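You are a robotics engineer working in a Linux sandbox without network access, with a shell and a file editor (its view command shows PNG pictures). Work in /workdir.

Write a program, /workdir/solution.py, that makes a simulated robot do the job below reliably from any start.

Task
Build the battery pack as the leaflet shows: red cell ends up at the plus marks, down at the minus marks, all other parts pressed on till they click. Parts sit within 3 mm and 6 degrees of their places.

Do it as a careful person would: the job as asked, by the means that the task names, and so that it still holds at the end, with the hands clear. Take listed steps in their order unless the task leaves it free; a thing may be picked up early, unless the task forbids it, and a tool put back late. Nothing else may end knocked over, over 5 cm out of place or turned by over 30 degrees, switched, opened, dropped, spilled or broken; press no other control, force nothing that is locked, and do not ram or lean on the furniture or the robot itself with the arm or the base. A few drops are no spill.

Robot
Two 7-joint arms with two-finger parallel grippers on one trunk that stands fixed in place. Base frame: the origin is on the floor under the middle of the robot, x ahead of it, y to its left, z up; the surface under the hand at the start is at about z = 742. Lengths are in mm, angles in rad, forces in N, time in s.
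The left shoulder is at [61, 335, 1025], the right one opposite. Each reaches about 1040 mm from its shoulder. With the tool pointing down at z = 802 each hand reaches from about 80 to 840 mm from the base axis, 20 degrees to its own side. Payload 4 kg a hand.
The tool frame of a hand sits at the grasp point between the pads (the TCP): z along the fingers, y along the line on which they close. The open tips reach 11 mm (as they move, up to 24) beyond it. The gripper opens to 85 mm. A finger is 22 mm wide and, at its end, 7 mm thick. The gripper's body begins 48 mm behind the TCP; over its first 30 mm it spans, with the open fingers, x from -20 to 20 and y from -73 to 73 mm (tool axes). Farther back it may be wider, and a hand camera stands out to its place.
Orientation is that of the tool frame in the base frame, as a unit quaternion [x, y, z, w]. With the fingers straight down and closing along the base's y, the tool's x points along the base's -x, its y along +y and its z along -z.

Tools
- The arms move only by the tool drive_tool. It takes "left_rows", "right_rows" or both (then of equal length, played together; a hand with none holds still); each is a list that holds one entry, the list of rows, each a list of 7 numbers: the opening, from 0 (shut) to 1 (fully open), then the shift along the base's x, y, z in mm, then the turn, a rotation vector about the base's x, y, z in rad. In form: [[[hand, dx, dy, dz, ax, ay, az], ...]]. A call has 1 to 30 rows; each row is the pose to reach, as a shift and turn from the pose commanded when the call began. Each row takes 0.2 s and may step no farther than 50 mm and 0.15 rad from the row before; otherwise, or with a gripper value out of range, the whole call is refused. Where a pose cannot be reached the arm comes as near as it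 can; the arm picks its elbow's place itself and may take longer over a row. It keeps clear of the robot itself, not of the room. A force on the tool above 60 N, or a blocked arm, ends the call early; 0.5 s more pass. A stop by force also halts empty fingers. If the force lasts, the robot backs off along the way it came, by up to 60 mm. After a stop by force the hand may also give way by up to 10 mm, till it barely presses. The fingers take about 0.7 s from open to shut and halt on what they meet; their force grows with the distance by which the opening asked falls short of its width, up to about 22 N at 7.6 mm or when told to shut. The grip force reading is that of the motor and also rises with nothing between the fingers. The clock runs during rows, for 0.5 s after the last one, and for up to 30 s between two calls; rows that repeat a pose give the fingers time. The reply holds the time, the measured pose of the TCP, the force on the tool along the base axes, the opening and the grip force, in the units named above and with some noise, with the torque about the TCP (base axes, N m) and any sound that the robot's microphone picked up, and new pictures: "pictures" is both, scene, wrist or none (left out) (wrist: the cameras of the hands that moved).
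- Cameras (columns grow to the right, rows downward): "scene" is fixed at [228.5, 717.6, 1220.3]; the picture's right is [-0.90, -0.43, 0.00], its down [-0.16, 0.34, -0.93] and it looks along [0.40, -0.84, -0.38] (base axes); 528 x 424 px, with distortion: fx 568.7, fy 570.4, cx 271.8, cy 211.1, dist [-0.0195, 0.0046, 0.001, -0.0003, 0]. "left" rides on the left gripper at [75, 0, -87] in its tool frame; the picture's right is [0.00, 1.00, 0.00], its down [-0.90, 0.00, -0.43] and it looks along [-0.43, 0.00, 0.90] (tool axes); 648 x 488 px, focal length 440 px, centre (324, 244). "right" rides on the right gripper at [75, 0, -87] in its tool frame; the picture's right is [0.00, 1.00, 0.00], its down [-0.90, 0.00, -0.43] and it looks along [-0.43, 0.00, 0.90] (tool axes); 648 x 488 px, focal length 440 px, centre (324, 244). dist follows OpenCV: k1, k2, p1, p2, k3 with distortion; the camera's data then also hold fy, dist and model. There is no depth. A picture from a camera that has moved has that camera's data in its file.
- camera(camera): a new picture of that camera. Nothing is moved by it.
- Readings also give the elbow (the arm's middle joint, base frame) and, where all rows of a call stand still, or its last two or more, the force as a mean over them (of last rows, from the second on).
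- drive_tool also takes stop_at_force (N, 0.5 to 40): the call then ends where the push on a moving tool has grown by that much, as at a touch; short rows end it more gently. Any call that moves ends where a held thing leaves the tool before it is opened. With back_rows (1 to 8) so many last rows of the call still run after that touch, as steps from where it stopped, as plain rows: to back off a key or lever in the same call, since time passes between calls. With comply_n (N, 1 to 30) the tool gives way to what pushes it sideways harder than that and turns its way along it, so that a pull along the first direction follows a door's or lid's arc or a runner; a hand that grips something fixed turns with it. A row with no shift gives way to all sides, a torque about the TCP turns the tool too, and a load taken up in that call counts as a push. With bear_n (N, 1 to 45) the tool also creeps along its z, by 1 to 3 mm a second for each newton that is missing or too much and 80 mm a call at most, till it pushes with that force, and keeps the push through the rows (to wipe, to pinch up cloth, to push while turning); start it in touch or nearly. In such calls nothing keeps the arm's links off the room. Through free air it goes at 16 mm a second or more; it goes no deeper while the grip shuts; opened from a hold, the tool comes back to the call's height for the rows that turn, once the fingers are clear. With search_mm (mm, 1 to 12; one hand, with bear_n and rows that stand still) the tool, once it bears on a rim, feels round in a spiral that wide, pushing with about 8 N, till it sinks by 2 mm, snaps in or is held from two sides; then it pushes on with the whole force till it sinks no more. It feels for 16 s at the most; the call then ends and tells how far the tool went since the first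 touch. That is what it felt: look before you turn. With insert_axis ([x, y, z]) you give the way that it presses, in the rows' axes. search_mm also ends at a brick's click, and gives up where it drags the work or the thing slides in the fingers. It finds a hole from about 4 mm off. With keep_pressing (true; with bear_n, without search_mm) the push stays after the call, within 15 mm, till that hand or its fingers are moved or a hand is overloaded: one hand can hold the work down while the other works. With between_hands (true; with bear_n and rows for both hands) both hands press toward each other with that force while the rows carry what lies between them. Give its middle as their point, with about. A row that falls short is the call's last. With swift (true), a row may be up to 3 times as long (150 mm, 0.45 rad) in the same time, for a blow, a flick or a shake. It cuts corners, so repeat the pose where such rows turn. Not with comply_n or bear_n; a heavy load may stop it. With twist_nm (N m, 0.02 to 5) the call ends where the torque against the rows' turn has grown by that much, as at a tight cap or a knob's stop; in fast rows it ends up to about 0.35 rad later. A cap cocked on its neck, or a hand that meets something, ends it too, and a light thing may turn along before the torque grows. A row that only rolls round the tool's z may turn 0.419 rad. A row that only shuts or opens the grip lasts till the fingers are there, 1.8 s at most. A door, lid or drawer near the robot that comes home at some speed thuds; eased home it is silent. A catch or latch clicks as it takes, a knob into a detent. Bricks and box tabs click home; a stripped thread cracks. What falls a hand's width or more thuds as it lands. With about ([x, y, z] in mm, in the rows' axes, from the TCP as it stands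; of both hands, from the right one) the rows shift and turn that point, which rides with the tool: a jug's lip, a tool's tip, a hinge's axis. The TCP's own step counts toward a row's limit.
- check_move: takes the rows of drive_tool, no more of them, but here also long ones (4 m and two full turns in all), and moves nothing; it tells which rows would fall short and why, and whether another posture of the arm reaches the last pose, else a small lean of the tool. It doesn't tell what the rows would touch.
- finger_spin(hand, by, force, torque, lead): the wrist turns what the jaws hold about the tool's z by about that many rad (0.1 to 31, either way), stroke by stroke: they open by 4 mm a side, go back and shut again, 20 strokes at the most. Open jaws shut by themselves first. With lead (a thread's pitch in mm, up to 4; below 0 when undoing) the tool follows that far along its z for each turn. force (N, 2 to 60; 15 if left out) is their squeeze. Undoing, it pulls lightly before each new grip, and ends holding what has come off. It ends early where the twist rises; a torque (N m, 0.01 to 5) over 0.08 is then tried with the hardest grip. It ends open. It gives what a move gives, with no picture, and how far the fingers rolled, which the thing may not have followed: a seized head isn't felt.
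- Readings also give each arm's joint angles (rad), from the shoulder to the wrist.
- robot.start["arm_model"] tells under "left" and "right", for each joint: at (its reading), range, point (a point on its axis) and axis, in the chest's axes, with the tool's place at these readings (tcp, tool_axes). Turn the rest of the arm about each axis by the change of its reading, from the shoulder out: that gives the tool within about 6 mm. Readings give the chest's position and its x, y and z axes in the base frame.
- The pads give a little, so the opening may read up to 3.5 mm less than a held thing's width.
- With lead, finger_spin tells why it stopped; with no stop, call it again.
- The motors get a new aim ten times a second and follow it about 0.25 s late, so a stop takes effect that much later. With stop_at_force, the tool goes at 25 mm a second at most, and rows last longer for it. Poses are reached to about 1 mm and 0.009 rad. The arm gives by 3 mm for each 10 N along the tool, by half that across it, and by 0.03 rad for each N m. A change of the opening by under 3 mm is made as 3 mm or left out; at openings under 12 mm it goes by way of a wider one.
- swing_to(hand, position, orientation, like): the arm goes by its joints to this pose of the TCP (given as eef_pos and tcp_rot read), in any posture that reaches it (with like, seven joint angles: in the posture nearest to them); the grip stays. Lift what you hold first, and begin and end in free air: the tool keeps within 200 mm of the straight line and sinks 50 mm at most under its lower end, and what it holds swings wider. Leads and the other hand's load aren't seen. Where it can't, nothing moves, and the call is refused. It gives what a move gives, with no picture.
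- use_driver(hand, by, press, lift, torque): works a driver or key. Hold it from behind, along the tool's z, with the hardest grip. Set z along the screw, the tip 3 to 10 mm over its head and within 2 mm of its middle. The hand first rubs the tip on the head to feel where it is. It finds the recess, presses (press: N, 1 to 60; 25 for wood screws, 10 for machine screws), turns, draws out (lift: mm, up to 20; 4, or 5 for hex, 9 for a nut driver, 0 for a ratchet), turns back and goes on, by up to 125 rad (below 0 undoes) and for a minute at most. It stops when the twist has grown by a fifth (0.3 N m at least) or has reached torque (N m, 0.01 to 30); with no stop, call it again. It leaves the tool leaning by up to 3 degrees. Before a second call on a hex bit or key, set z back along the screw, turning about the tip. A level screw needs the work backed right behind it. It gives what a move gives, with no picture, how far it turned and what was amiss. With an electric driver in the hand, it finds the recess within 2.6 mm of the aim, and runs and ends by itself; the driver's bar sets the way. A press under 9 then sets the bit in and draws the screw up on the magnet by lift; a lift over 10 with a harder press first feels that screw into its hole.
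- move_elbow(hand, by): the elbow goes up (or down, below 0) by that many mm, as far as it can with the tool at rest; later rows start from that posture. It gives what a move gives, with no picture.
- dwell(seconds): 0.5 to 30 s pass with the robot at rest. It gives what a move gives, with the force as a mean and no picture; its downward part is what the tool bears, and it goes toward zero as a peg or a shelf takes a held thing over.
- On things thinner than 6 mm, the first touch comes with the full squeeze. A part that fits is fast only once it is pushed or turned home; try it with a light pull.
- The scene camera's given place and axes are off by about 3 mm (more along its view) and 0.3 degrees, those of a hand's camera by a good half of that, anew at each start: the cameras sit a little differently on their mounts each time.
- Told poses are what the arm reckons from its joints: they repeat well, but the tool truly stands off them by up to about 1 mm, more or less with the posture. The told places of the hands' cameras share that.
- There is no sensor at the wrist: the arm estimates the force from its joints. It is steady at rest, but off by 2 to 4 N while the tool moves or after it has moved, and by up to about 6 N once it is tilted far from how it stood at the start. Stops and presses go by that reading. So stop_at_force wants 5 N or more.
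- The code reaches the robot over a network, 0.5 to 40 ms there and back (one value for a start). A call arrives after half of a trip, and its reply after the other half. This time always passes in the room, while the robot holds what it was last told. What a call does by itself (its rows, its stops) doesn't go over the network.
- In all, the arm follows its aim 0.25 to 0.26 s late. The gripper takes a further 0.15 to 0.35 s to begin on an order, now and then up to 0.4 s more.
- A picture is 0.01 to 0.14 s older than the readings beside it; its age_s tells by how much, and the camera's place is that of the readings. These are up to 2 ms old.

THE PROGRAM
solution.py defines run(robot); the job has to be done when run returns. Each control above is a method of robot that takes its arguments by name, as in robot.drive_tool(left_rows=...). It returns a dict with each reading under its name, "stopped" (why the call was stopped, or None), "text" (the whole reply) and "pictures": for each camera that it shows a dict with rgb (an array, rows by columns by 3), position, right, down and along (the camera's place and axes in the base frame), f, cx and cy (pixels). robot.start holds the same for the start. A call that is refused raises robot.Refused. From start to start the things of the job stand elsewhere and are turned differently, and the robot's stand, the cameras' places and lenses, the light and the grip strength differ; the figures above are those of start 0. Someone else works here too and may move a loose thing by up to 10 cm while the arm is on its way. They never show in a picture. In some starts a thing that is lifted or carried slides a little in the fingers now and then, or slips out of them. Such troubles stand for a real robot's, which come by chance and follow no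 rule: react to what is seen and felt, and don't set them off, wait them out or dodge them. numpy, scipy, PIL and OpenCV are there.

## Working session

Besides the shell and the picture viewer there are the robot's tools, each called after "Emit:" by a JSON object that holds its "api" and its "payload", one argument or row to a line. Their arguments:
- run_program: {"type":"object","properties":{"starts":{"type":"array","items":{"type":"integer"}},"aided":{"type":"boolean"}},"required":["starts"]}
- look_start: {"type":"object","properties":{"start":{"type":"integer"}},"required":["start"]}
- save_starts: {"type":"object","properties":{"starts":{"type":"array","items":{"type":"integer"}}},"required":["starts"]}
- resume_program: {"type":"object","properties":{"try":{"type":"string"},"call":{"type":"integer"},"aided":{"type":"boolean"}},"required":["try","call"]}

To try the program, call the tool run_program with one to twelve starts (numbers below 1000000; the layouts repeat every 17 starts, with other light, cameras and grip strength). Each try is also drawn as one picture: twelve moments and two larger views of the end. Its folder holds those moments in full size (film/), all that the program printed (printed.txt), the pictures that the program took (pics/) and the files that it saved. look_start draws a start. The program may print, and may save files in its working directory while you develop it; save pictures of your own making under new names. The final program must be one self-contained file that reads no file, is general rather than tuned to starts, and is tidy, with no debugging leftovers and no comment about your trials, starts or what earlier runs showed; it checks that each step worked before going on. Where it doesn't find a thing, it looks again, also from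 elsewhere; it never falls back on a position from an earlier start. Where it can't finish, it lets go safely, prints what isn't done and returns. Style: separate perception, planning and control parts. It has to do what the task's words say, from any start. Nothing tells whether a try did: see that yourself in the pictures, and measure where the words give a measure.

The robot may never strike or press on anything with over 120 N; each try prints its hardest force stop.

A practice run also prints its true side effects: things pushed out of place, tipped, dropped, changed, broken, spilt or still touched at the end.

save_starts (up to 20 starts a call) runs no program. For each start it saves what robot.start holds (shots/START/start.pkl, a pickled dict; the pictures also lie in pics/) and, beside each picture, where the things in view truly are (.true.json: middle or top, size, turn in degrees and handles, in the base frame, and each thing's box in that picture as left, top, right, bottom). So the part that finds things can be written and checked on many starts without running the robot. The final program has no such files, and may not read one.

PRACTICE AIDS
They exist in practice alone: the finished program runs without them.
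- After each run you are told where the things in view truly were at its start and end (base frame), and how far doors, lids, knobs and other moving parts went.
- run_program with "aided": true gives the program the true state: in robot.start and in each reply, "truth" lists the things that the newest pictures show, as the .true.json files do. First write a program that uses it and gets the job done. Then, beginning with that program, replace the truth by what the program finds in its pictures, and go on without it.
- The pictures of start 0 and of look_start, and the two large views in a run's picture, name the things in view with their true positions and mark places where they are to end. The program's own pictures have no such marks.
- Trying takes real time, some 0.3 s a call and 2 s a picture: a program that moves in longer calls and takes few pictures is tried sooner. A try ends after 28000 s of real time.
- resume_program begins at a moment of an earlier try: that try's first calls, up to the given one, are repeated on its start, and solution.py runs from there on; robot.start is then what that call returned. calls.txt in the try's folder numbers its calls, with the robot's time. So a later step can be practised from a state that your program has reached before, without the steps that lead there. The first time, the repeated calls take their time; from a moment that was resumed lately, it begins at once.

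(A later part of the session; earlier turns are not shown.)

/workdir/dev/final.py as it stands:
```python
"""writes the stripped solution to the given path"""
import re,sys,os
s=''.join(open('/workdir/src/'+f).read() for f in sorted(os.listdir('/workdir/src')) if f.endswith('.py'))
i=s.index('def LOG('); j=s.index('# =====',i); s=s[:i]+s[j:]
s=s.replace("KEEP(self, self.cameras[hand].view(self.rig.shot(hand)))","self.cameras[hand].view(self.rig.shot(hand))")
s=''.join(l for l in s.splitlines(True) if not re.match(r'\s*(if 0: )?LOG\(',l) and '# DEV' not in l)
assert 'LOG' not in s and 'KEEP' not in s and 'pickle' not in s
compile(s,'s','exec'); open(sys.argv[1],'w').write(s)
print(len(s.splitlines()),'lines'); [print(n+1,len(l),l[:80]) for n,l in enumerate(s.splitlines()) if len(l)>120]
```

View /workdir/runs/061_start111/film.png

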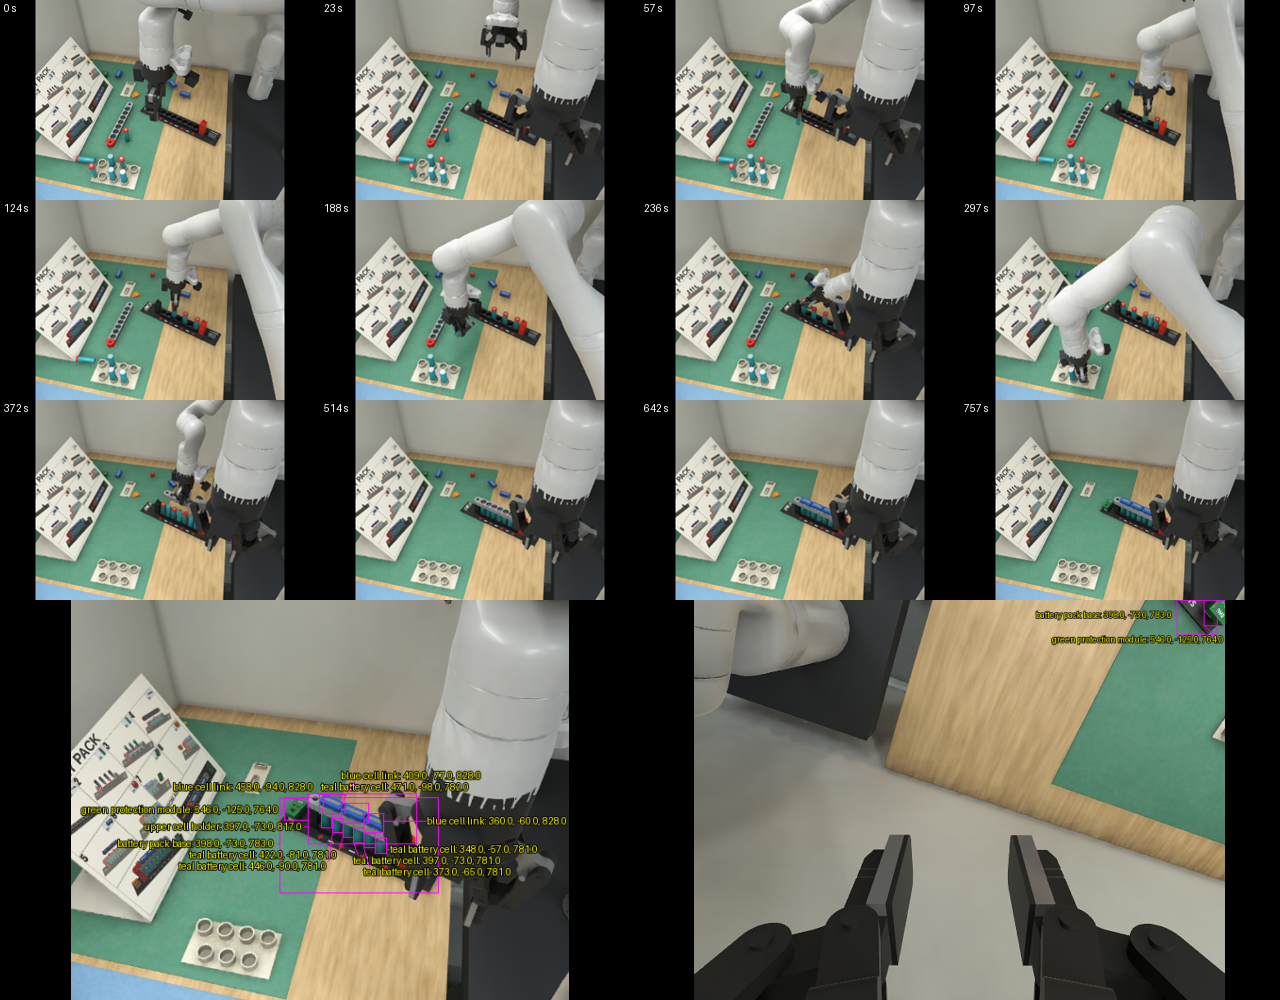

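```bash
cd /workdir && python dev/final.py solution.py && cp solution.py dev/final_v11.py && rm -rf dev/src_v11 && cp -r src dev/src_v11 && (python dev/lint.py solution.py 2>&1 | tail -5); grep -n "PRACTICE\|LOG\|DEV\|truth\|pickle\|open(" solution.py; diff dev/final_v10.py solution.py
```

```text
2091 lines
unused local reach in genexpr
unused local start in survey
unused globals ['fingertips', 'run']
unused members []
foreign attrs ['BORDER_REPLICATE', 'CC_STAT_AREA', 'COLOR_RGB2HSV', 'DIST_L2', 'GaussianBlur', 'INTER_AREA', 'INTER_LINEAR', 'MORPH_OPEN', 'Refused', 'T', 'any', 'append', 'arange', 'arccos', 'arctan2', 'argmax', 'argmin', 'argsort', 'argwhere', 'array', 'as_matrix', 'as_quat', 'as_rotvec', 'asarray', 'astype', 'atan2', 'c_', 'camera', 'ceil', 'choice', 'clear', 'clip', 'combinations', 'concatenate', 'connectedComponentsWithStats', 'contourArea', 'convertScaleAbs', 'convexHull', 'copy', 'cos', 'cross', 'cumsum', 'cvtColor', 'cycle', 'default_rng', 'degrees', 'delete', 'diff', 'dilate', 'dirichlet', 'discard', 'distanceTransform', 'divide', 'drive_tool', 'einsum', 'exp', 'extend', 'fillConvexPoly', 'findall', 'flatnonzero', 'float32', 'from_euler', 'from_matrix', 'from_quat', 'from_rotvec', 'fromkeys', 'full', 'get', 'hstack', 'hypot', 'index', 'inf', 'int32', 'int8', 'isfinite', 'isin', 'islice', 'linalg', 'linspace', 'log', 'max', 'maximum', 'mean', 'median', 'mgrid', 'min', 'minimum', 'morphologyEx', 'moveaxis', 'ndarray', 'negative', 'nonzero', 'norm', 'normal', 'ones', 'outer', 'pi', 'pointPolygonTest', 'product', 'ptp', 'r_', 'radians', 'ravel', 'reduceat', 'remap', 'remove', 'repeat', 'reshape', 'resize', 'round', 'searchsorted', 'sign', 'sin', 'split', 'sqrt', 'stack', 'standard_normal', 'start', 'subtract', 'sum', 'swapaxes', 'swing_to', 'tile',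 'tolist', 'uint8', 'unique', 'unravel_index', 'update', 'values', 'vstack', 'where', 'zeros']
343a344
>     repeats: bool = False       # it looks much the same when shifted along its x by whole holes
355c356
<     Kind("holder", HOLDER, 1, [(RED, (-107, 0, 12), 22)], [UPRIGHT, ON_SIDE], steady=1),
---
>     Kind("holder", HOLDER, 1, [(RED, (-107, 0, 12), 22)], [UPRIGHT, ON_SIDE], steady=1, repeats=True),
757a759,769
> def lengthwise(kind, frame, views, others):
>     """Rival poses for a part whose edges repeat: those along its length that its paints fit clearly better."""
>     if not kind.repeats:
>         return []
>     for view in views:
>         view.claim(others)
>     poses = frame @ np.array([shift(way) for way in sorted(range(-104, 105, 4), key=abs)])
>     scores, seen = paint_score(kind.shape, poses, views)
>     return [poses[index] for index in np.argsort(-scores)[:3] if scores[index] > scores[0] + 0.3 * (seen[0] + 200)]
> 
> 
999c1011
<         fit = self.refine(kind, thing.frame, views, others)
---
>         fit, guesses = self.refine(kind, thing.frame, views, others), []
1004,1006c1016,1019
<             for guess in [wider] if kind.flip is None else [wider, fit.frame @ kind.flip]:
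<                 rival = self.refine(kind, guess, views, others)
<                 fit = rival if rival.merit > fit.merit + 0.06 else fit
---
>             guesses = [wider] if kind.flip is None else [wider, fit.frame @ kind.flip]
>         for guess in guesses + lengthwise(kind, fit.frame, views, others):
>             rival = self.refine(kind, guess, views, others)
>             fit = rival if rival.merit > fit.merit + 0.06 else fit
1026a1040
>         guesses = lengthwise(kind, fit.frame, [view], others)
1029,1031c1043,1046
<             slid = max((fit_edges(shape, shift(*way * down) @ held, [view], doubt, others, axes, reaches)
<                         for way in range(4, 25, 4)), key=lambda rival: rival.merit)
<             fit = slid if slid.merit > fit.merit + 0.2 else fit
---
>             guesses += [shift(*way * down) @ held for way in range(4, 25, 4)]
>         slid = max((fit_edges(shape, guess, [view], doubt, others, axes, reaches) for guess in guesses),
>                    key=lambda rival: rival.merit, default=fit)
>         fit = slid if slid.merit > fit.merit + 0.2 else fit
2009,2010c2024,2026
<         if self.load:
<             self.set_down(self.planner.aside(self.load))
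---
>         if load := self.load:
>             self.set_down(self.planner.aside(load))
>             load.thing.lose()       # it may have been misjudged, so it is looked for afresh
```

Emit:
{"api": "run_program", "payload": {
  "starts": [1040,1046,1048,1049,1050,1051,1052,1053,1054,1055]
}}

```text
start 1040: the program ran to its end; ended at 639 s after 310 calls; force stops 0; side effects: none; picture: runs/062_start1040/film.png
truly, at the start (base frame, mm): battery pack base middle [561.0, -113.0, 783.0], turned -95.0 degrees; teal battery cell middle [579.0, 104.0, 777.0], turned 121.0 degrees; teal battery cell middle [568.0, 191.0, 781.0], turned -94.0 degrees; teal battery cell middle [608.0, 189.0, 781.0], turned -94.0 degrees; teal battery cell middle [759.0, 193.0, 777.0], turned -148.0 degrees; teal battery cell middle [551.0, 240.0, 781.0], turned -94.0 degrees; teal battery cell middle [591.0, 238.0, 781.0], turned -94.0 degrees; teal battery cell middle [662.0, 238.0, 781.0], turned 35.0 degrees; upper cell holder middle [685.0, 3.0, 751.0], turned -87.0 degrees; blue cell link middle [387.0, -30.0, 751.0], turned -56.0 degrees; blue cell link middle [569.0, -378.0, 753.0], turned -2.0 degrees; blue cell link middle [810.0, -366.0, 753.0], turned 85.0 degrees; red terminal cap middle [477.0, -162.0, 756.0], turned 128.0 degrees; green protection module middle [411.0, -344.0, 750.0], turned 149.0 degrees; orange blade fuse middle [362.0, -206.0, 745.0], turned -23.0 degrees; cell rack middle [589.0, 214.0, 752.0], turned -4.0 degrees
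truly, at the end (base frame, mm): battery pack base middle [561.0, -113.0, 783.0], turned -95.0 degrees; teal battery cell middle [568.0, -34.0, 782.0], turned 160.0 degrees; teal battery cell middle [553.0, -189.0, 782.0], turned -149.0 degrees; teal battery cell middle [566.0, -60.0, 782.0], turned -112.0 degrees; teal battery cell middle [558.0, -137.0, 782.0], turned 178.0 degrees; teal battery cell middle [556.0, -163.0, 782.0], turned -123.0 degrees; teal battery cell middle [561.0, -111.0, 782.0], turned -147.0 degrees; teal battery cell middle [564.0, -86.0, 782.0], turned 6.0 degrees; upper cell holder middle [561.0, -112.0, 818.0], turned -95.0 degrees; blue cell link middle [564.0, -73.0, 829.0], turned -96.0 degrees; blue cell link middle [559.0, -125.0, 829.0], turned 84.0 degrees; blue cell link middle [555.0, -177.0, 829.0], turned -96.0 degrees; red terminal cap middle [568.0, -34.0, 832.0], turned 100.0 degrees; green protection module middle [546.0, -269.0, 763.0], turned -95.0 degrees; orange blade fuse middle [575.0, 38.0, 766.0], turned 85.0 degrees
Setback with the link on cells 6 and 7: the link slipped out of the hand.
The battery pack is built.

start 1046: the program ran to its end; ended at 628 s after 299 calls; force stops 0; side effects: none; picture: runs/062_start1046/film.png
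truly, at the start (base frame, mm): battery pack base middle [397.0, -73.0, 783.0], turned -19.0 degrees; teal battery cell middle [583.0, 61.0, 777.0], turned -97.0 degrees; teal battery cell middle [556.0, 187.0, 781.0], turned -89.0 degrees; teal battery cell middle [596.0, 187.0, 781.0], turned -89.0 degrees; teal battery cell middle [703.0, 184.0, 752.0], turned 95.0 degrees; teal battery cell middle [535.0, 235.0, 781.0], turned -89.0 degrees; teal battery cell middle [575.0, 235.0, 781.0], turned -89.0 degrees; teal battery cell middle [646.0, 234.0, 781.0], turned 146.0 degrees; upper cell holder middle [634.0, -11.0, 751.0], turned -93.0 degrees; blue cell link middle [750.0, -314.0, 753.0], turned 90.0 degrees; blue cell link middle [396.0, -237.0, 751.0], turned 169.0 degrees; blue cell link middle [467.0, -297.0, 753.0], turned -45.0 degrees; red terminal cap middle [580.0, -347.0, 756.0], turned 111.0 degrees; green protection module middle [833.0, -301.0, 752.0], turned -85.0 degrees; orange blade fuse middle [627.0, -192.0, 747.0], turned -40.0 degrees; cell rack middle [576.0, 211.0, 752.0], turned 1.0 degrees
truly, at the end (base frame, mm): battery pack base middle [398.0, -74.0, 783.0], turned -19.0 degrees; teal battery cell middle [421.0, -82.0, 781.0], turned -115.0 degrees; teal battery cell middle [471.0, -99.0, 782.0], turned 127.0 degrees; teal battery cell middle [397.0, -74.0, 781.0], turned -133.0 degrees; teal battery cell middle [446.0, -90.0, 781.0], turned -129.0 degrees; teal battery cell middle [372.0, -66.0, 781.0], turned 93.0 degrees; upper cell holder middle [396.0, -74.0, 817.0], turned -19.0 degrees; blue cell link middle [458.0, -95.0, 828.0], turned 161.0 degrees; blue cell link middle [409.0, -78.0, 828.0], turned 161.0 degrees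; blue cell link middle [359.0, -61.0, 828.0], turned -19.0 degrees; red terminal cap middle [323.0, -49.0, 830.0], turned 124.0 degrees; green protection module middle [546.0, -125.0, 763.0], turned -19.0 degrees; orange blade fuse middle [255.0, -25.0, 764.0], turned -20.0 degrees
The battery pack is built.

start 1048: the program ran to its end; ended at 590 s after 283 calls; force stops 0; side effects: none; picture: runs/062_start1048/film.png
truly, at the start (base frame, mm): battery pack base middle [519.0, -41.0, 783.0], turned -10.0 degrees; teal battery cell middle [453.0, 93.0, 775.0], turned 11.0 degrees; teal battery cell middle [653.0, 117.0, 781.0], turned -90.0 degrees; teal battery cell middle [693.0, 117.0, 781.0], turned -90.0 degrees; teal battery cell middle [817.0, 87.0, 777.0], turned -88.0 degrees; teal battery cell middle [633.0, 165.0, 781.0], turned -90.0 degrees; teal battery cell middle [673.0, 165.0, 781.0], turned -90.0 degrees; teal battery cell middle [751.0, 169.0, 781.0], turned -176.0 degrees; upper cell holder middle [763.0, -43.0, 751.0], turned -95.0 degrees; blue cell link middle [505.0, -200.0, 751.0], turned -89.0 degrees; blue cell link middle [611.0, -223.0, 753.0], turned 169.0 degrees; blue cell link middle [450.0, -385.0, 751.0], turned -156.0 degrees; red terminal cap middle [754.0, -366.0, 756.0], turned 153.0 degrees; green protection module middle [829.0, -438.0, 752.0], turned 106.0 degrees; orange blade fuse middle [698.0, -154.0, 747.0], turned -27.0 degrees; white spacer bar middle [633.0, 286.0, 754.0], turned -93.0 degrees
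truly, at the end (base frame, mm): battery pack base middle [521.0, -40.0, 783.0], turned -10.0 degrees; teal battery cell middle [442.0, -27.0, 781.0], turned 13.0 degrees; teal battery cell middle [494.0, -36.0, 781.0], turned -97.0 degrees; teal battery cell middle [570.0, -49.0, 781.0], turned -119.0 degrees; teal battery cell middle [596.0, -54.0, 782.0], turned -114.0 degrees; teal battery cell middle [520.0, -41.0, 781.0], turned -114.0 degrees; teal battery cell middle [468.0, -32.0, 781.0], turned -134.0 degrees; teal battery cell middle [545.0, -45.0, 781.0], turned 155.0 degrees; upper cell holder middle [519.0, -40.0, 817.0], turned -10.0 degrees; blue cell link middle [532.0, -42.0, 828.0], turned -10.0 degrees; blue cell link middle [481.0, -33.0, 828.0], turned 170.0 degrees; blue cell link middle [583.0, -51.0, 828.0], turned -10.0 degrees; red terminal cap middle [442.0, -27.0, 830.0], turned 173.0 degrees; green protection module middle [675.0, -67.0, 763.0], turned -10.0 degrees; orange blade fuse middle [372.0, -14.0, 764.0], turned 171.0 degrees
The battery pack is built.

start 1049: the program ran to its end; ended at 760 s after 346 calls; force stops 0; side effects: none; picture: runs/062_start1049/film.png
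truly, at the start (base frame, mm): battery pack base middle [583.0, -56.0, 783.0], turned -95.0 degrees; teal battery cell middle [499.0, 89.0, 777.0], turned -45.0 degrees; teal battery cell middle [477.0, 191.0, 752.0], turned 91.0 degrees; teal battery cell middle [626.0, 172.0, 781.0], turned -88.0 degrees; teal battery cell middle [654.0, 109.0, 753.0], turned -10.0 degrees; teal battery cell middle [565.0, 217.0, 781.0], turned -88.0 degrees; teal battery cell middle [604.0, 219.0, 781.0], turned -88.0 degrees; teal battery cell middle [667.0, 236.0, 781.0], turned -3.0 degrees; upper cell holder middle [687.0, -33.0, 751.0], turned -86.0 degrees; blue cell link middle [484.0, 17.0, 753.0], turned 48.0 degrees; blue cell link middle [380.0, -32.0, 751.0], turned -113.0 degrees; blue cell link middle [559.0, -365.0, 753.0], turned 129.0 degrees; red terminal cap middle [500.0, -299.0, 756.0], turned -136.0 degrees; green protection module middle [721.0, -294.0, 752.0], turned 5.0 degrees; orange blade fuse middle [368.0, -123.0, 745.0], turned -174.0 degrees; fuse stand middle [688.0, -267.0, 750.0], turned -6.0 degrees
truly, at the end (base frame, mm): battery pack base middle [583.0, -56.0, 783.0], turned -95.0 degrees; teal battery cell middle [590.0, 23.0, 782.0], turned 4.0 degrees; teal battery cell middle [581.0, -81.0, 782.0], turned 59.0 degrees; teal battery cell middle [588.0, -3.0, 782.0], turned -72.0 degrees; teal battery cell middle [576.0, -133.0, 782.0], turned -25.0 degrees; teal battery cell middle [578.0, -107.0, 782.0], turned -116.0 degrees; teal battery cell middle [583.0, -55.0, 782.0], turned -151.0 degrees; teal battery cell middle [585.0, -29.0, 782.0], turned -27.0 degrees; upper cell holder middle [583.0, -55.0, 818.0], turned -95.0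 degrees; blue cell link middle [582.0, -68.0, 829.0], turned 85.0 degrees; blue cell link middle [587.0, -16.0, 829.0], turned -95.0 degrees; blue cell link middle [577.0, -120.0, 829.0], turned 85.0 degrees; red terminal cap middle [590.0, 22.0, 832.0], turned -167.0 degrees; green protection module middle [569.0, -213.0, 763.0], turned -95.0 degrees; orange blade fuse middle [597.0, 94.0, 766.0], turned 85.0 degrees
Setback with the link on cells 6 and 7: the fingers missed the link.
The battery pack is built.

start 1050: the program ran to its end; ended at 682 s after 324 calls; force stops 0; side effects: none; picture: runs/062_start1050/film.png
truly, at the start (base frame, mm): battery pack base middle [492.0, -171.0, 783.0], turned -130.0 degrees; teal battery cell middle [611.0, 70.0, 777.0], turned 97.0 degrees; teal battery cell middle [677.0, -23.0, 777.0], turned -7.0 degrees; teal battery cell middle [693.0, 167.0, 781.0], turned -90.0 degrees; teal battery cell middle [805.0, 151.0, 777.0], turned 118.0 degrees; teal battery cell middle [633.0, 215.0, 781.0], turned -90.0 degrees; teal battery cell middle [673.0, 215.0, 781.0], turned -90.0 degrees; teal battery cell middle [815.0, 227.0, 777.0], turned 53.0 degrees; upper cell holder middle [803.0, -2.0, 751.0], turned 82.0 degrees; blue cell link middle [445.0, -360.0, 751.0], turned -175.0 degrees; blue cell link middle [928.0, -328.0, 753.0], turned 68.0 degrees; blue cell link middle [722.0, -62.0, 753.0], turned -74.0 degrees; red terminal cap middle [771.0, -391.0, 756.0], turned 167.0 degrees; green protection module middle [695.0, -408.0, 752.0], turned 24.0 degrees; orange blade fuse middle [750.0, -322.0, 747.0], turned 35.0 degrees; cell rack middle [673.0, 191.0, 752.0], turned 0.0 degrees
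truly, at the end (base frame, mm): battery pack base middle [493.0, -172.0, 783.0], turned -130.0 degrees; teal battery cell middle [545.0, -111.0, 782.0], turned 110.0 degrees; teal battery cell middle [511.0, -151.0, 781.0], turned -10.0 degrees; teal battery cell middle [528.0, -131.0, 781.0], turned -116.0 degrees; teal battery cell middle [443.0, -230.0, 781.0], turned 7.0 degrees; teal battery cell middle [460.0, -210.0, 781.0], turned -128.0 degrees; teal battery cell middle [494.0, -171.0, 781.0], turned -72.0 degrees; teal battery cell middle [477.0, -190.0, 781.0], turned -64.0 degrees; upper cell holder middle [494.0, -171.0, 817.0], turned -130.0 degrees; blue cell link middle [519.0, -141.0, 828.0], turned -130.0 degrees; blue cell link middle [451.0, -221.0, 827.0], turned 50.0 degrees; blue cell link middle [485.0, -181.0, 828.0], turned 49.0 degrees; red terminal cap middle [544.0, -112.0, 831.0], turned 105.0 degrees; green protection module middle [392.0, -291.0, 761.0], turned -130.0 degrees; orange blade fuse middle [591.0, -56.0, 766.0], turned 49.0 degrees
The battery pack is built.

start 1051: the program ran to its end; ended at 577 s after 280 calls; force stops 0; side effects: none; picture: runs/062_start1051/film.png
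truly, at the start (base frame, mm): battery pack base middle [643.0, -173.0, 783.0], turned 88.0 degrees; teal battery cell middle [562.0, 52.0, 777.0], turned 67.0 degrees; teal battery cell middle [591.0, 135.0, 781.0], turned -88.0 degrees; teal battery cell middle [631.0, 137.0, 781.0], turned -88.0 degrees; teal battery cell middle [774.0, 14.0, 777.0], turned -53.0 degrees; teal battery cell middle [569.0, 183.0, 781.0], turned -88.0 degrees; teal battery cell middle [609.0, 184.0, 781.0], turned -88.0 degrees; teal battery cell middle [638.0, 84.0, 777.0], turned 115.0 degrees; upper cell holder middle [720.0, -88.0, 751.0], turned -92.0 degrees; blue cell link middle [748.0, -438.0, 753.0], turned -42.0 degrees; blue cell link middle [731.0, -368.0, 753.0], turned -4.0 degrees; blue cell link middle [463.0, -280.0, 751.0], turned 20.0 degrees; red terminal cap middle [687.0, -423.0, 756.0], turned 23.0 degrees; green protection module middle [451.0, -81.0, 750.0], turned 41.0 degrees; orange blade fuse middle [563.0, -199.0, 747.0], turned -153.0 degrees; cell rack middle [610.0, 160.0, 752.0], turned 2.0 degrees
truly, at the end (base frame, mm): battery pack base middle [643.0, -173.0, 783.0], turned 88.0 degrees; teal battery cell middle [641.0, -252.0, 782.0], turned -18.0 degrees; teal battery cell middle [644.0, -148.0, 782.0], turned -147.0 degrees; teal battery cell middle [641.0, -226.0, 782.0], turned -66.0 degrees; teal battery cell middle [643.0, -174.0, 782.0], turned -43.0 degrees; teal battery cell middle [645.0, -122.0, 782.0], turned -54.0 degrees; teal battery cell middle [643.0, -200.0, 782.0], turned 109.0 degrees; upper cell holder middle [643.0, -174.0, 818.0], turned 88.0 degrees; blue cell link middle [646.0, -109.0, 829.0], turned -92.0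 degrees; blue cell link middle [644.0, -161.0, 829.0], turned 88.0 degrees; blue cell link middle [642.0, -213.0, 829.0], turned 88.0 degrees; red terminal cap middle [641.0, -252.0, 832.0], turned 99.0 degrees; green protection module middle [649.0, -16.0, 763.0], turned 88.0 degrees; orange blade fuse middle [638.0, -323.0, 766.0], turned 88.0 degrees
The battery pack is built.

start 1052: the program ran to its end; ended at 661 s after 319 calls; force stops 0; side effects: none; picture: runs/062_start1052/film.png
truly, at the start (base frame, mm): battery pack base middle [546.0, -205.0, 783.0], turned -87.0 degrees; teal battery cell middle [326.0, -40.0, 775.0], turned -104.0 degrees; teal battery cell middle [603.0, 50.0, 781.0], turned -91.0 degrees; teal battery cell middle [643.0, 50.0, 781.0], turned -91.0 degrees; teal battery cell middle [683.0, 49.0, 781.0], turned -91.0 degrees; teal battery cell middle [583.0, 98.0, 781.0], turned -91.0 degrees; teal battery cell middle [623.0, 98.0, 781.0], turned -91.0 degrees; teal battery cell middle [635.0, 207.0, 777.0], turned -78.0 degrees; upper cell holder middle [432.0, -115.0, 750.0], turned 72.0 degrees; blue cell link middle [519.0, -543.0, 753.0], turned -44.0 degrees; blue cell link middle [545.0, -454.0, 753.0], turned 146.0 degrees; blue cell link middle [409.0, -469.0, 751.0], turned 57.0 degrees; red terminal cap middle [658.0, -486.0, 756.0], turned -118.0 degrees; green protection module middle [668.0, -135.0, 752.0], turned 82.0 degrees; orange blade fuse middle [789.0, -358.0, 747.0], turned -123.0 degrees; cell rack middle [623.0, 74.0, 752.0], turned -1.0 degrees
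truly, at the end (base frame, mm): battery pack base middle [546.0, -205.0, 783.0], turned -87.0 degrees; teal battery cell middle [542.0, -126.0, 782.0], turned 172.0 degrees; teal battery cell middle [545.0, -179.0, 782.0], turned -140.0 degrees; teal battery cell middle [546.0, -204.0, 782.0], turned -104.0 degrees; teal battery cell middle [547.0, -231.0, 782.0], turned -151.0 degrees; teal battery cell middle [544.0, -153.0, 782.0], turned -161.0 degrees; teal battery cell middle [549.0, -255.0, 782.0], turned -161.0 degrees; teal battery cell middle [550.0, -282.0, 782.0], turned -176.0 degrees; upper cell holder middle [546.0, -204.0, 818.0], turned -87.0 degrees; blue cell link middle [549.0, -269.0, 829.0], turned -87.0 degrees; blue cell link middle [544.0, -165.0, 829.0], turned 93.0 degrees; blue cell link middle [547.0, -217.0, 829.0], turned 93.0 degrees; red terminal cap middle [542.0, -126.0, 832.0], turned -115.0 degrees; green protection module middle [554.0, -362.0, 763.0], turned -87.0 degrees; orange blade fuse middle [539.0, -54.0, 766.0], turned 92.0 degrees
Setback with cell 2 (red end down): the cell slipped out of the hand.
Setback with the link on cells 2 and 3: the fingers missed the link.
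The battery pack is built.

start 1053: the program ran to its end; ended at 829 s after 377 calls; force stops 0; side effects: none; picture: runs/062_start1053/film.png
truly, at the start (base frame, mm): battery pack base middle [667.0, -72.0, 783.0], turned -92.0 degrees; teal battery cell middle [592.0, 83.0, 777.0], turned 134.0 degrees; teal battery cell middle [618.0, 102.0, 752.0], turned 167.0 degrees; teal battery cell middle [693.0, 167.0, 781.0], turned -90.0 degrees; teal battery cell middle [736.0, 67.0, 777.0], turned -10.0 degrees; teal battery cell middle [633.0, 215.0, 781.0], turned -90.0 degrees; teal battery cell middle [673.0, 215.0, 781.0], turned -90.0 degrees; teal battery cell middle [757.0, 283.0, 753.0], turned -4.0 degrees; upper cell holder middle [790.0, 125.0, 751.0], turned -88.0 degrees; blue cell link middle [467.0, -307.0, 751.0], turned -161.0 degrees; blue cell link middle [563.0, -39.0, 753.0], turned -110.0 degrees; blue cell link middle [749.0, -125.0, 753.0], turned 64.0 degrees; red terminal cap middle [622.0, -294.0, 756.0], turned 169.0 degrees; green protection module middle [435.0, -150.0, 750.0], turned 179.0 degrees; orange blade fuse middle [704.0, -364.0, 747.0], turned 132.0 degrees; cell rack middle [673.0, 191.0, 752.0], turned 0.0 degrees
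truly, at the end (base frame, mm): battery pack base middle [667.0, -72.0, 783.0], turned -92.0 degrees; teal battery cell middle [669.0, 7.0, 782.0], turned 173.0 degrees; teal battery cell middle [664.0, -148.0, 782.0], turned 122.0 degrees; teal battery cell middle [669.0, -18.0, 782.0], turned -79.0 degrees; teal battery cell middle [668.0, -45.0, 782.0], turned -25.0 degrees; teal battery cell middle [667.0, -70.0, 782.0], turned -148.0 degrees; teal battery cell middle [666.0, -123.0, 782.0], turned 176.0 degrees; teal battery cell middle [666.0, -97.0, 782.0], turned 55.0 degrees; upper cell holder middle [667.0, -71.0, 818.0], turned -92.0 degrees; blue cell link middle [667.0, -84.0, 829.0], turned -92.0 degrees; blue cell link middle [668.0, -32.0, 829.0], turned -92.0 degrees; blue cell link middle [665.0, -136.0, 829.0], turned 88.0 degrees; red terminal cap middle [670.0, 7.0, 832.0], turned 140.0 degrees; green protection module middle [662.0, -229.0, 763.0], turned -92.0 degrees; orange blade fuse middle [672.0, 79.0, 766.0], turned 89.0 degrees
The battery pack is built.

start 1054: the program ran to its end; ended at 768 s after 362 calls; force stops 0; side effects: none; picture: runs/062_start1054/film.png
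truly, at the start (base frame, mm): battery pack base middle [569.0, -111.0, 783.0], turned -89.0 degrees; teal battery cell middle [371.0, 68.0, 775.0], turned 99.0 degrees; teal battery cell middle [494.0, 126.0, 777.0], turned 106.0 degrees; teal battery cell middle [593.0, 167.0, 781.0], turned -90.0 degrees; teal battery cell middle [633.0, 167.0, 781.0], turned -90.0 degrees; teal battery cell middle [533.0, 215.0, 781.0], turned -90.0 degrees; teal battery cell middle [573.0, 215.0, 781.0], turned -90.0 degrees; teal battery cell middle [717.0, 278.0, 777.0], turned -76.0 degrees; upper cell holder middle [688.0, 10.0, 751.0], turned -89.0 degrees; blue cell link middle [717.0, -418.0, 753.0], turned 19.0 degrees; blue cell link middle [382.0, -297.0, 751.0], turned 46.0 degrees; blue cell link middle [490.0, -195.0, 753.0], turned 97.0 degrees; red terminal cap middle [688.0, -322.0, 756.0], turned 62.0 degrees; green protection module middle [408.0, -89.0, 750.0], turned 169.0 degrees; orange blade fuse middle [617.0, -342.0, 747.0], turned -160.0 degrees; cell rack middle [573.0, 191.0, 752.0], turned 0.0 degrees
truly, at the end (base frame, mm): battery pack base middle [569.0, -111.0, 783.0], turned -89.0 degrees; teal battery cell middle [570.0, -136.0, 782.0], turned 64.0 degrees; teal battery cell middle [568.0, -32.0, 782.0], turned 153.0 degrees; teal battery cell middle [568.0, -58.0, 782.0], turned -112.0 degrees; teal battery cell middle [570.0, -188.0, 782.0], turned -32.0 degrees; teal battery cell middle [570.0, -162.0, 782.0], turned -145.0 degrees; teal battery cell middle [569.0, -110.0, 782.0], turned -136.0 degrees; teal battery cell middle [569.0, -84.0, 782.0], turned -102.0 degrees; upper cell holder middle [569.0, -110.0, 818.0], turned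 -89.0 degrees; blue cell link middle [570.0, -175.0, 829.0], turned 91.0 degrees; blue cell link middle [568.0, -71.0, 829.0], turned 91.0 degrees; blue cell link middle [569.0, -123.0, 829.0], turned 90.0 degrees; red terminal cap middle [568.0, -32.0, 832.0], turned 82.0 degrees; green protection module middle [571.0, -268.0, 763.0], turned -89.0 degrees; orange blade fuse middle [567.0, 40.0, 766.0], turned 90.0 degrees
Setback with cell 3 (red end up): the cell slipped out of the hand.
Setback with the holder: the fingers missed the holder.
Setback with the holder: the holder slipped out of the hand.
Setback with the holder: the holder slipped out of the hand.
Setback with the module: the module slipped out of the hand.
The battery pack is built.

start 1055: the program ran to its end; ended at 687 s after 337 calls; force stops 0; side effects: none; picture: runs/062_start1055/film.png
truly, at the start (base frame, mm): battery pack base middle [568.0, -72.0, 783.0], turned -90.0 degrees; teal battery cell middle [497.0, 135.0, 777.0], turned 168.0 degrees; teal battery cell middle [553.0, 167.0, 781.0], turned -90.0 degrees; teal battery cell middle [593.0, 167.0, 781.0], turned -90.0 degrees; teal battery cell middle [640.0, 115.0, 777.0], turned 52.0 degrees; teal battery cell middle [533.0, 215.0, 781.0], turned -90.0 degrees; teal battery cell middle [573.0, 215.0, 781.0], turned -90.0 degrees; teal battery cell middle [773.0, 255.0, 777.0], turned 160.0 degrees; upper cell holder middle [434.0, -77.0, 749.0], turned -86.0 degrees; blue cell link middle [552.0, -294.0, 753.0], turned -115.0 degrees; blue cell link middle [751.0, -302.0, 753.0], turned 168.0 degrees; blue cell link middle [406.0, -258.0, 751.0], turned 19.0 degrees; red terminal cap middle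 [651.0, -341.0, 756.0], turned 25.0 degrees; green protection module middle [659.0, -96.0, 752.0], turned -107.0 degrees; orange blade fuse middle [425.0, -311.0, 745.0], turned -27.0 degrees; cell rack middle [573.0, 191.0, 752.0], turned 0.0 degrees
truly, at the end (base frame, mm): battery pack base middle [568.0, -72.0, 783.0], turned -90.0 degrees; teal battery cell middle [568.0, -45.0, 782.0], turned 165.0 degrees; teal battery cell middle [569.0, -97.0, 782.0], turned -146.0 degrees; teal battery cell middle [569.0, -19.0, 782.0], turned -116.0 degrees; teal battery cell middle [569.0, 8.0, 782.0], turned 100.0 degrees; teal battery cell middle [569.0, -72.0, 782.0], turned -13.0 degrees; teal battery cell middle [569.0, -124.0, 782.0], turned 170.0 degrees; teal battery cell middle [569.0, -148.0, 782.0], turned 109.0 degrees; upper cell holder middle [568.0, -71.0, 818.0], turned -90.0 degrees; blue cell link middle [568.0, -32.0, 829.0], turned -90.0 degrees; blue cell link middle [569.0, -136.0, 829.0], turned 90.0 degrees; blue cell link middle [568.0, -84.0, 829.0], turned 90.0 degrees; red terminal cap middle [568.0, 7.0, 832.0], turned 63.0 degrees; green protection module middle [569.0, -229.0, 763.0], turned -90.0 degrees; orange blade fuse middle [568.0, 79.0, 766.0], turned 91.0 degrees
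Setback with cell 4 (red end down): the cell slipped out of the hand.
Setback with the fuse: the fuse slipped out of the hand.
The battery pack is built.
```

```bash
cd /workdir; python dev/pol.py 062 1040:561,-113,-95 1046:398,-74,-19 1048:520,-40,-10 1049:583,-56,-95 1050:493,-172,-130 1051:643,-173,88 1052:546,-205,-87 1053:667,-72,-92 1054:569,-111,-89 1055:568,-72,-90; cmp solution.py dev/final_v11.py && cmp solution.py runs/062_start1040/solution.py && echo same; cat runs/062_*/printed.txt | sed 's/.*: //' | sort | uniq -c
```

```text
same
     10 The battery pack is built.
      3 the cell slipped out of the hand.
      1 the fingers missed the holder.
      2 the fingers missed the link.
      1 the fuse slipped out of the hand.
      2 the holder slipped out of the hand.
      1 the link slipped out of the hand.
      1 the module slipped out of the hand.
```

View /workdir/pics/pol.png

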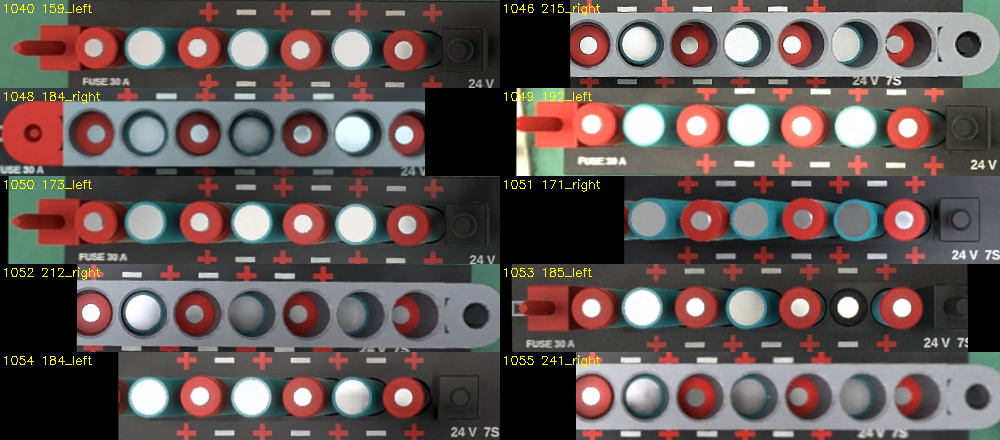

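```bash
cd /workdir && python - <<'E'
import glob,cv2,numpy as np
T=[]
for s,lo,hi in ((1051,172,215),(1053,205,275),(1054,215,300)):
    fs=[f for f in sorted(glob.glob(f'runs/062_start{s}/pics/*_[lr]*.png')) if lo<=int(f.split('/')[-1][:3])<=hi][-10:]
    for f in fs+[None]*(10-len(fs)):
        im=np.zeros((244,250,3),np.uint8)
        if f: im=cv2.resize(cv2.imread(f)[:,74:574],(250,244),interpolation=cv2.INTER_AREA); cv2.putText(im,f'{s} '+f.split('/')[-1][:-4],(2,12),0,.45,(0,255,255))
        T.append(im)
cv2.imwrite('pics/pol2.png',np.vstack([np.hstack(T[i:i+5]) for i in range(0,30,5)]))
E
```

```text
(no output)
```

View /workdir/pics/pol2.png

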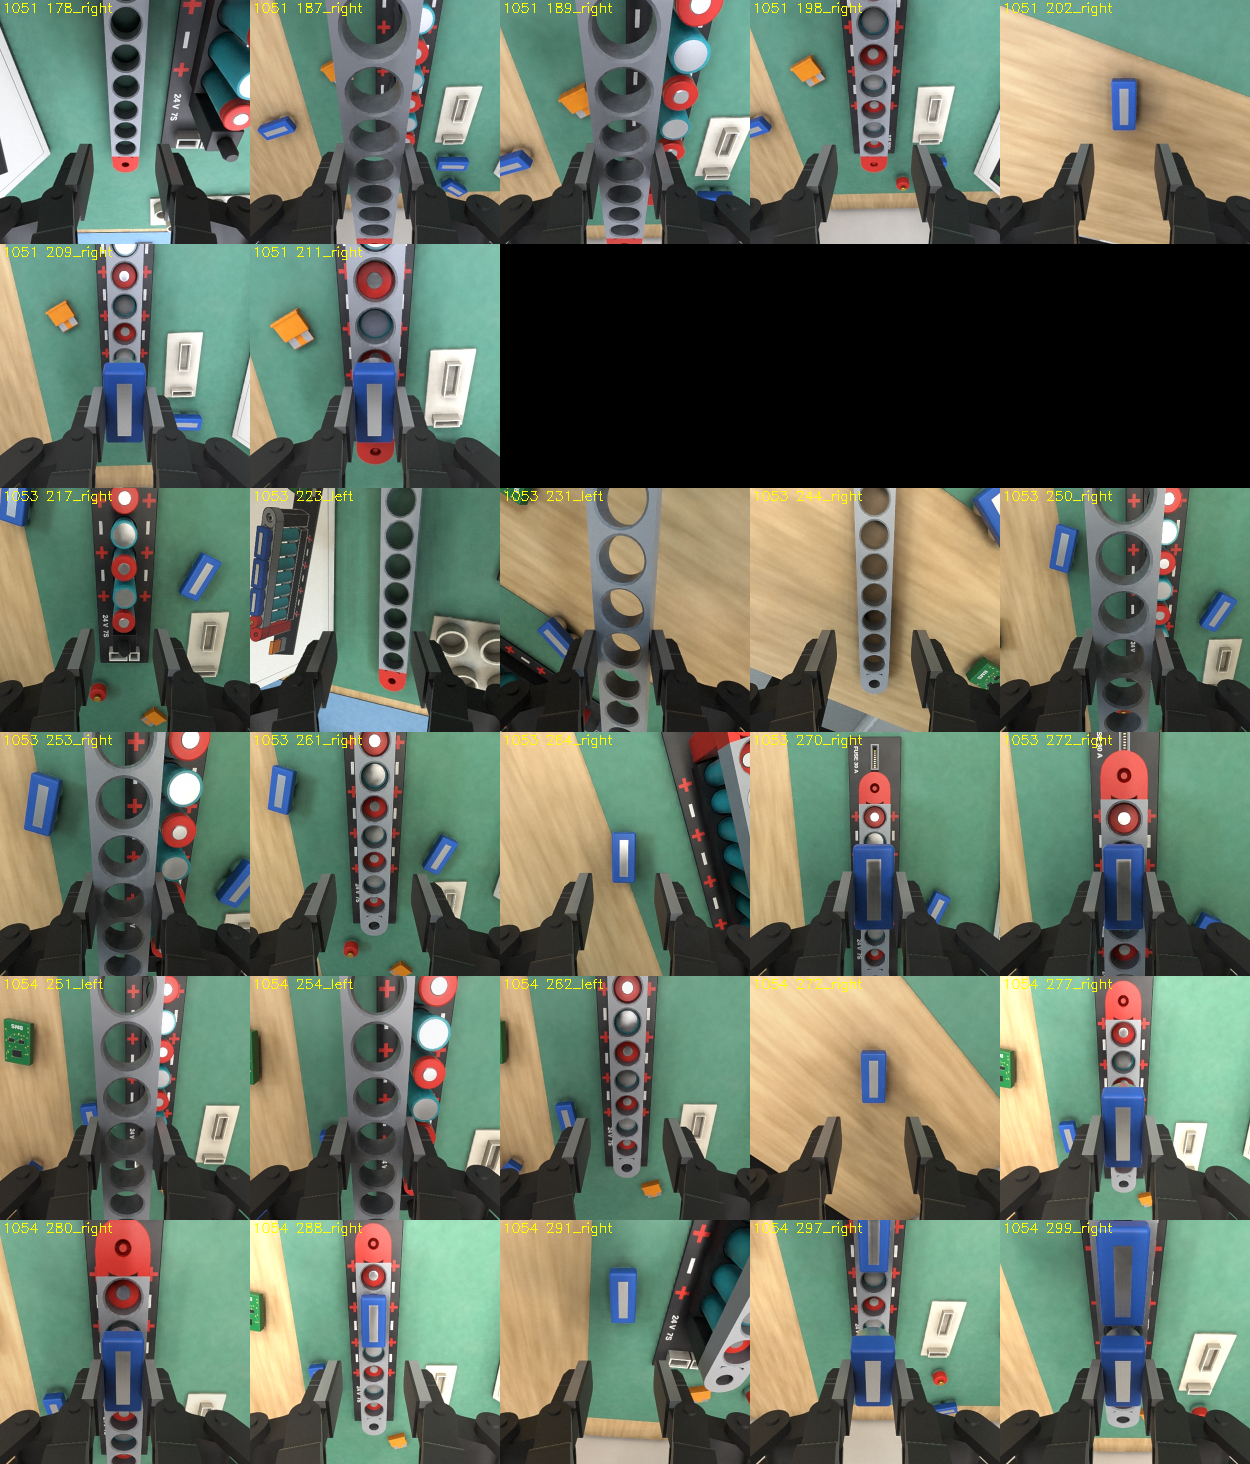

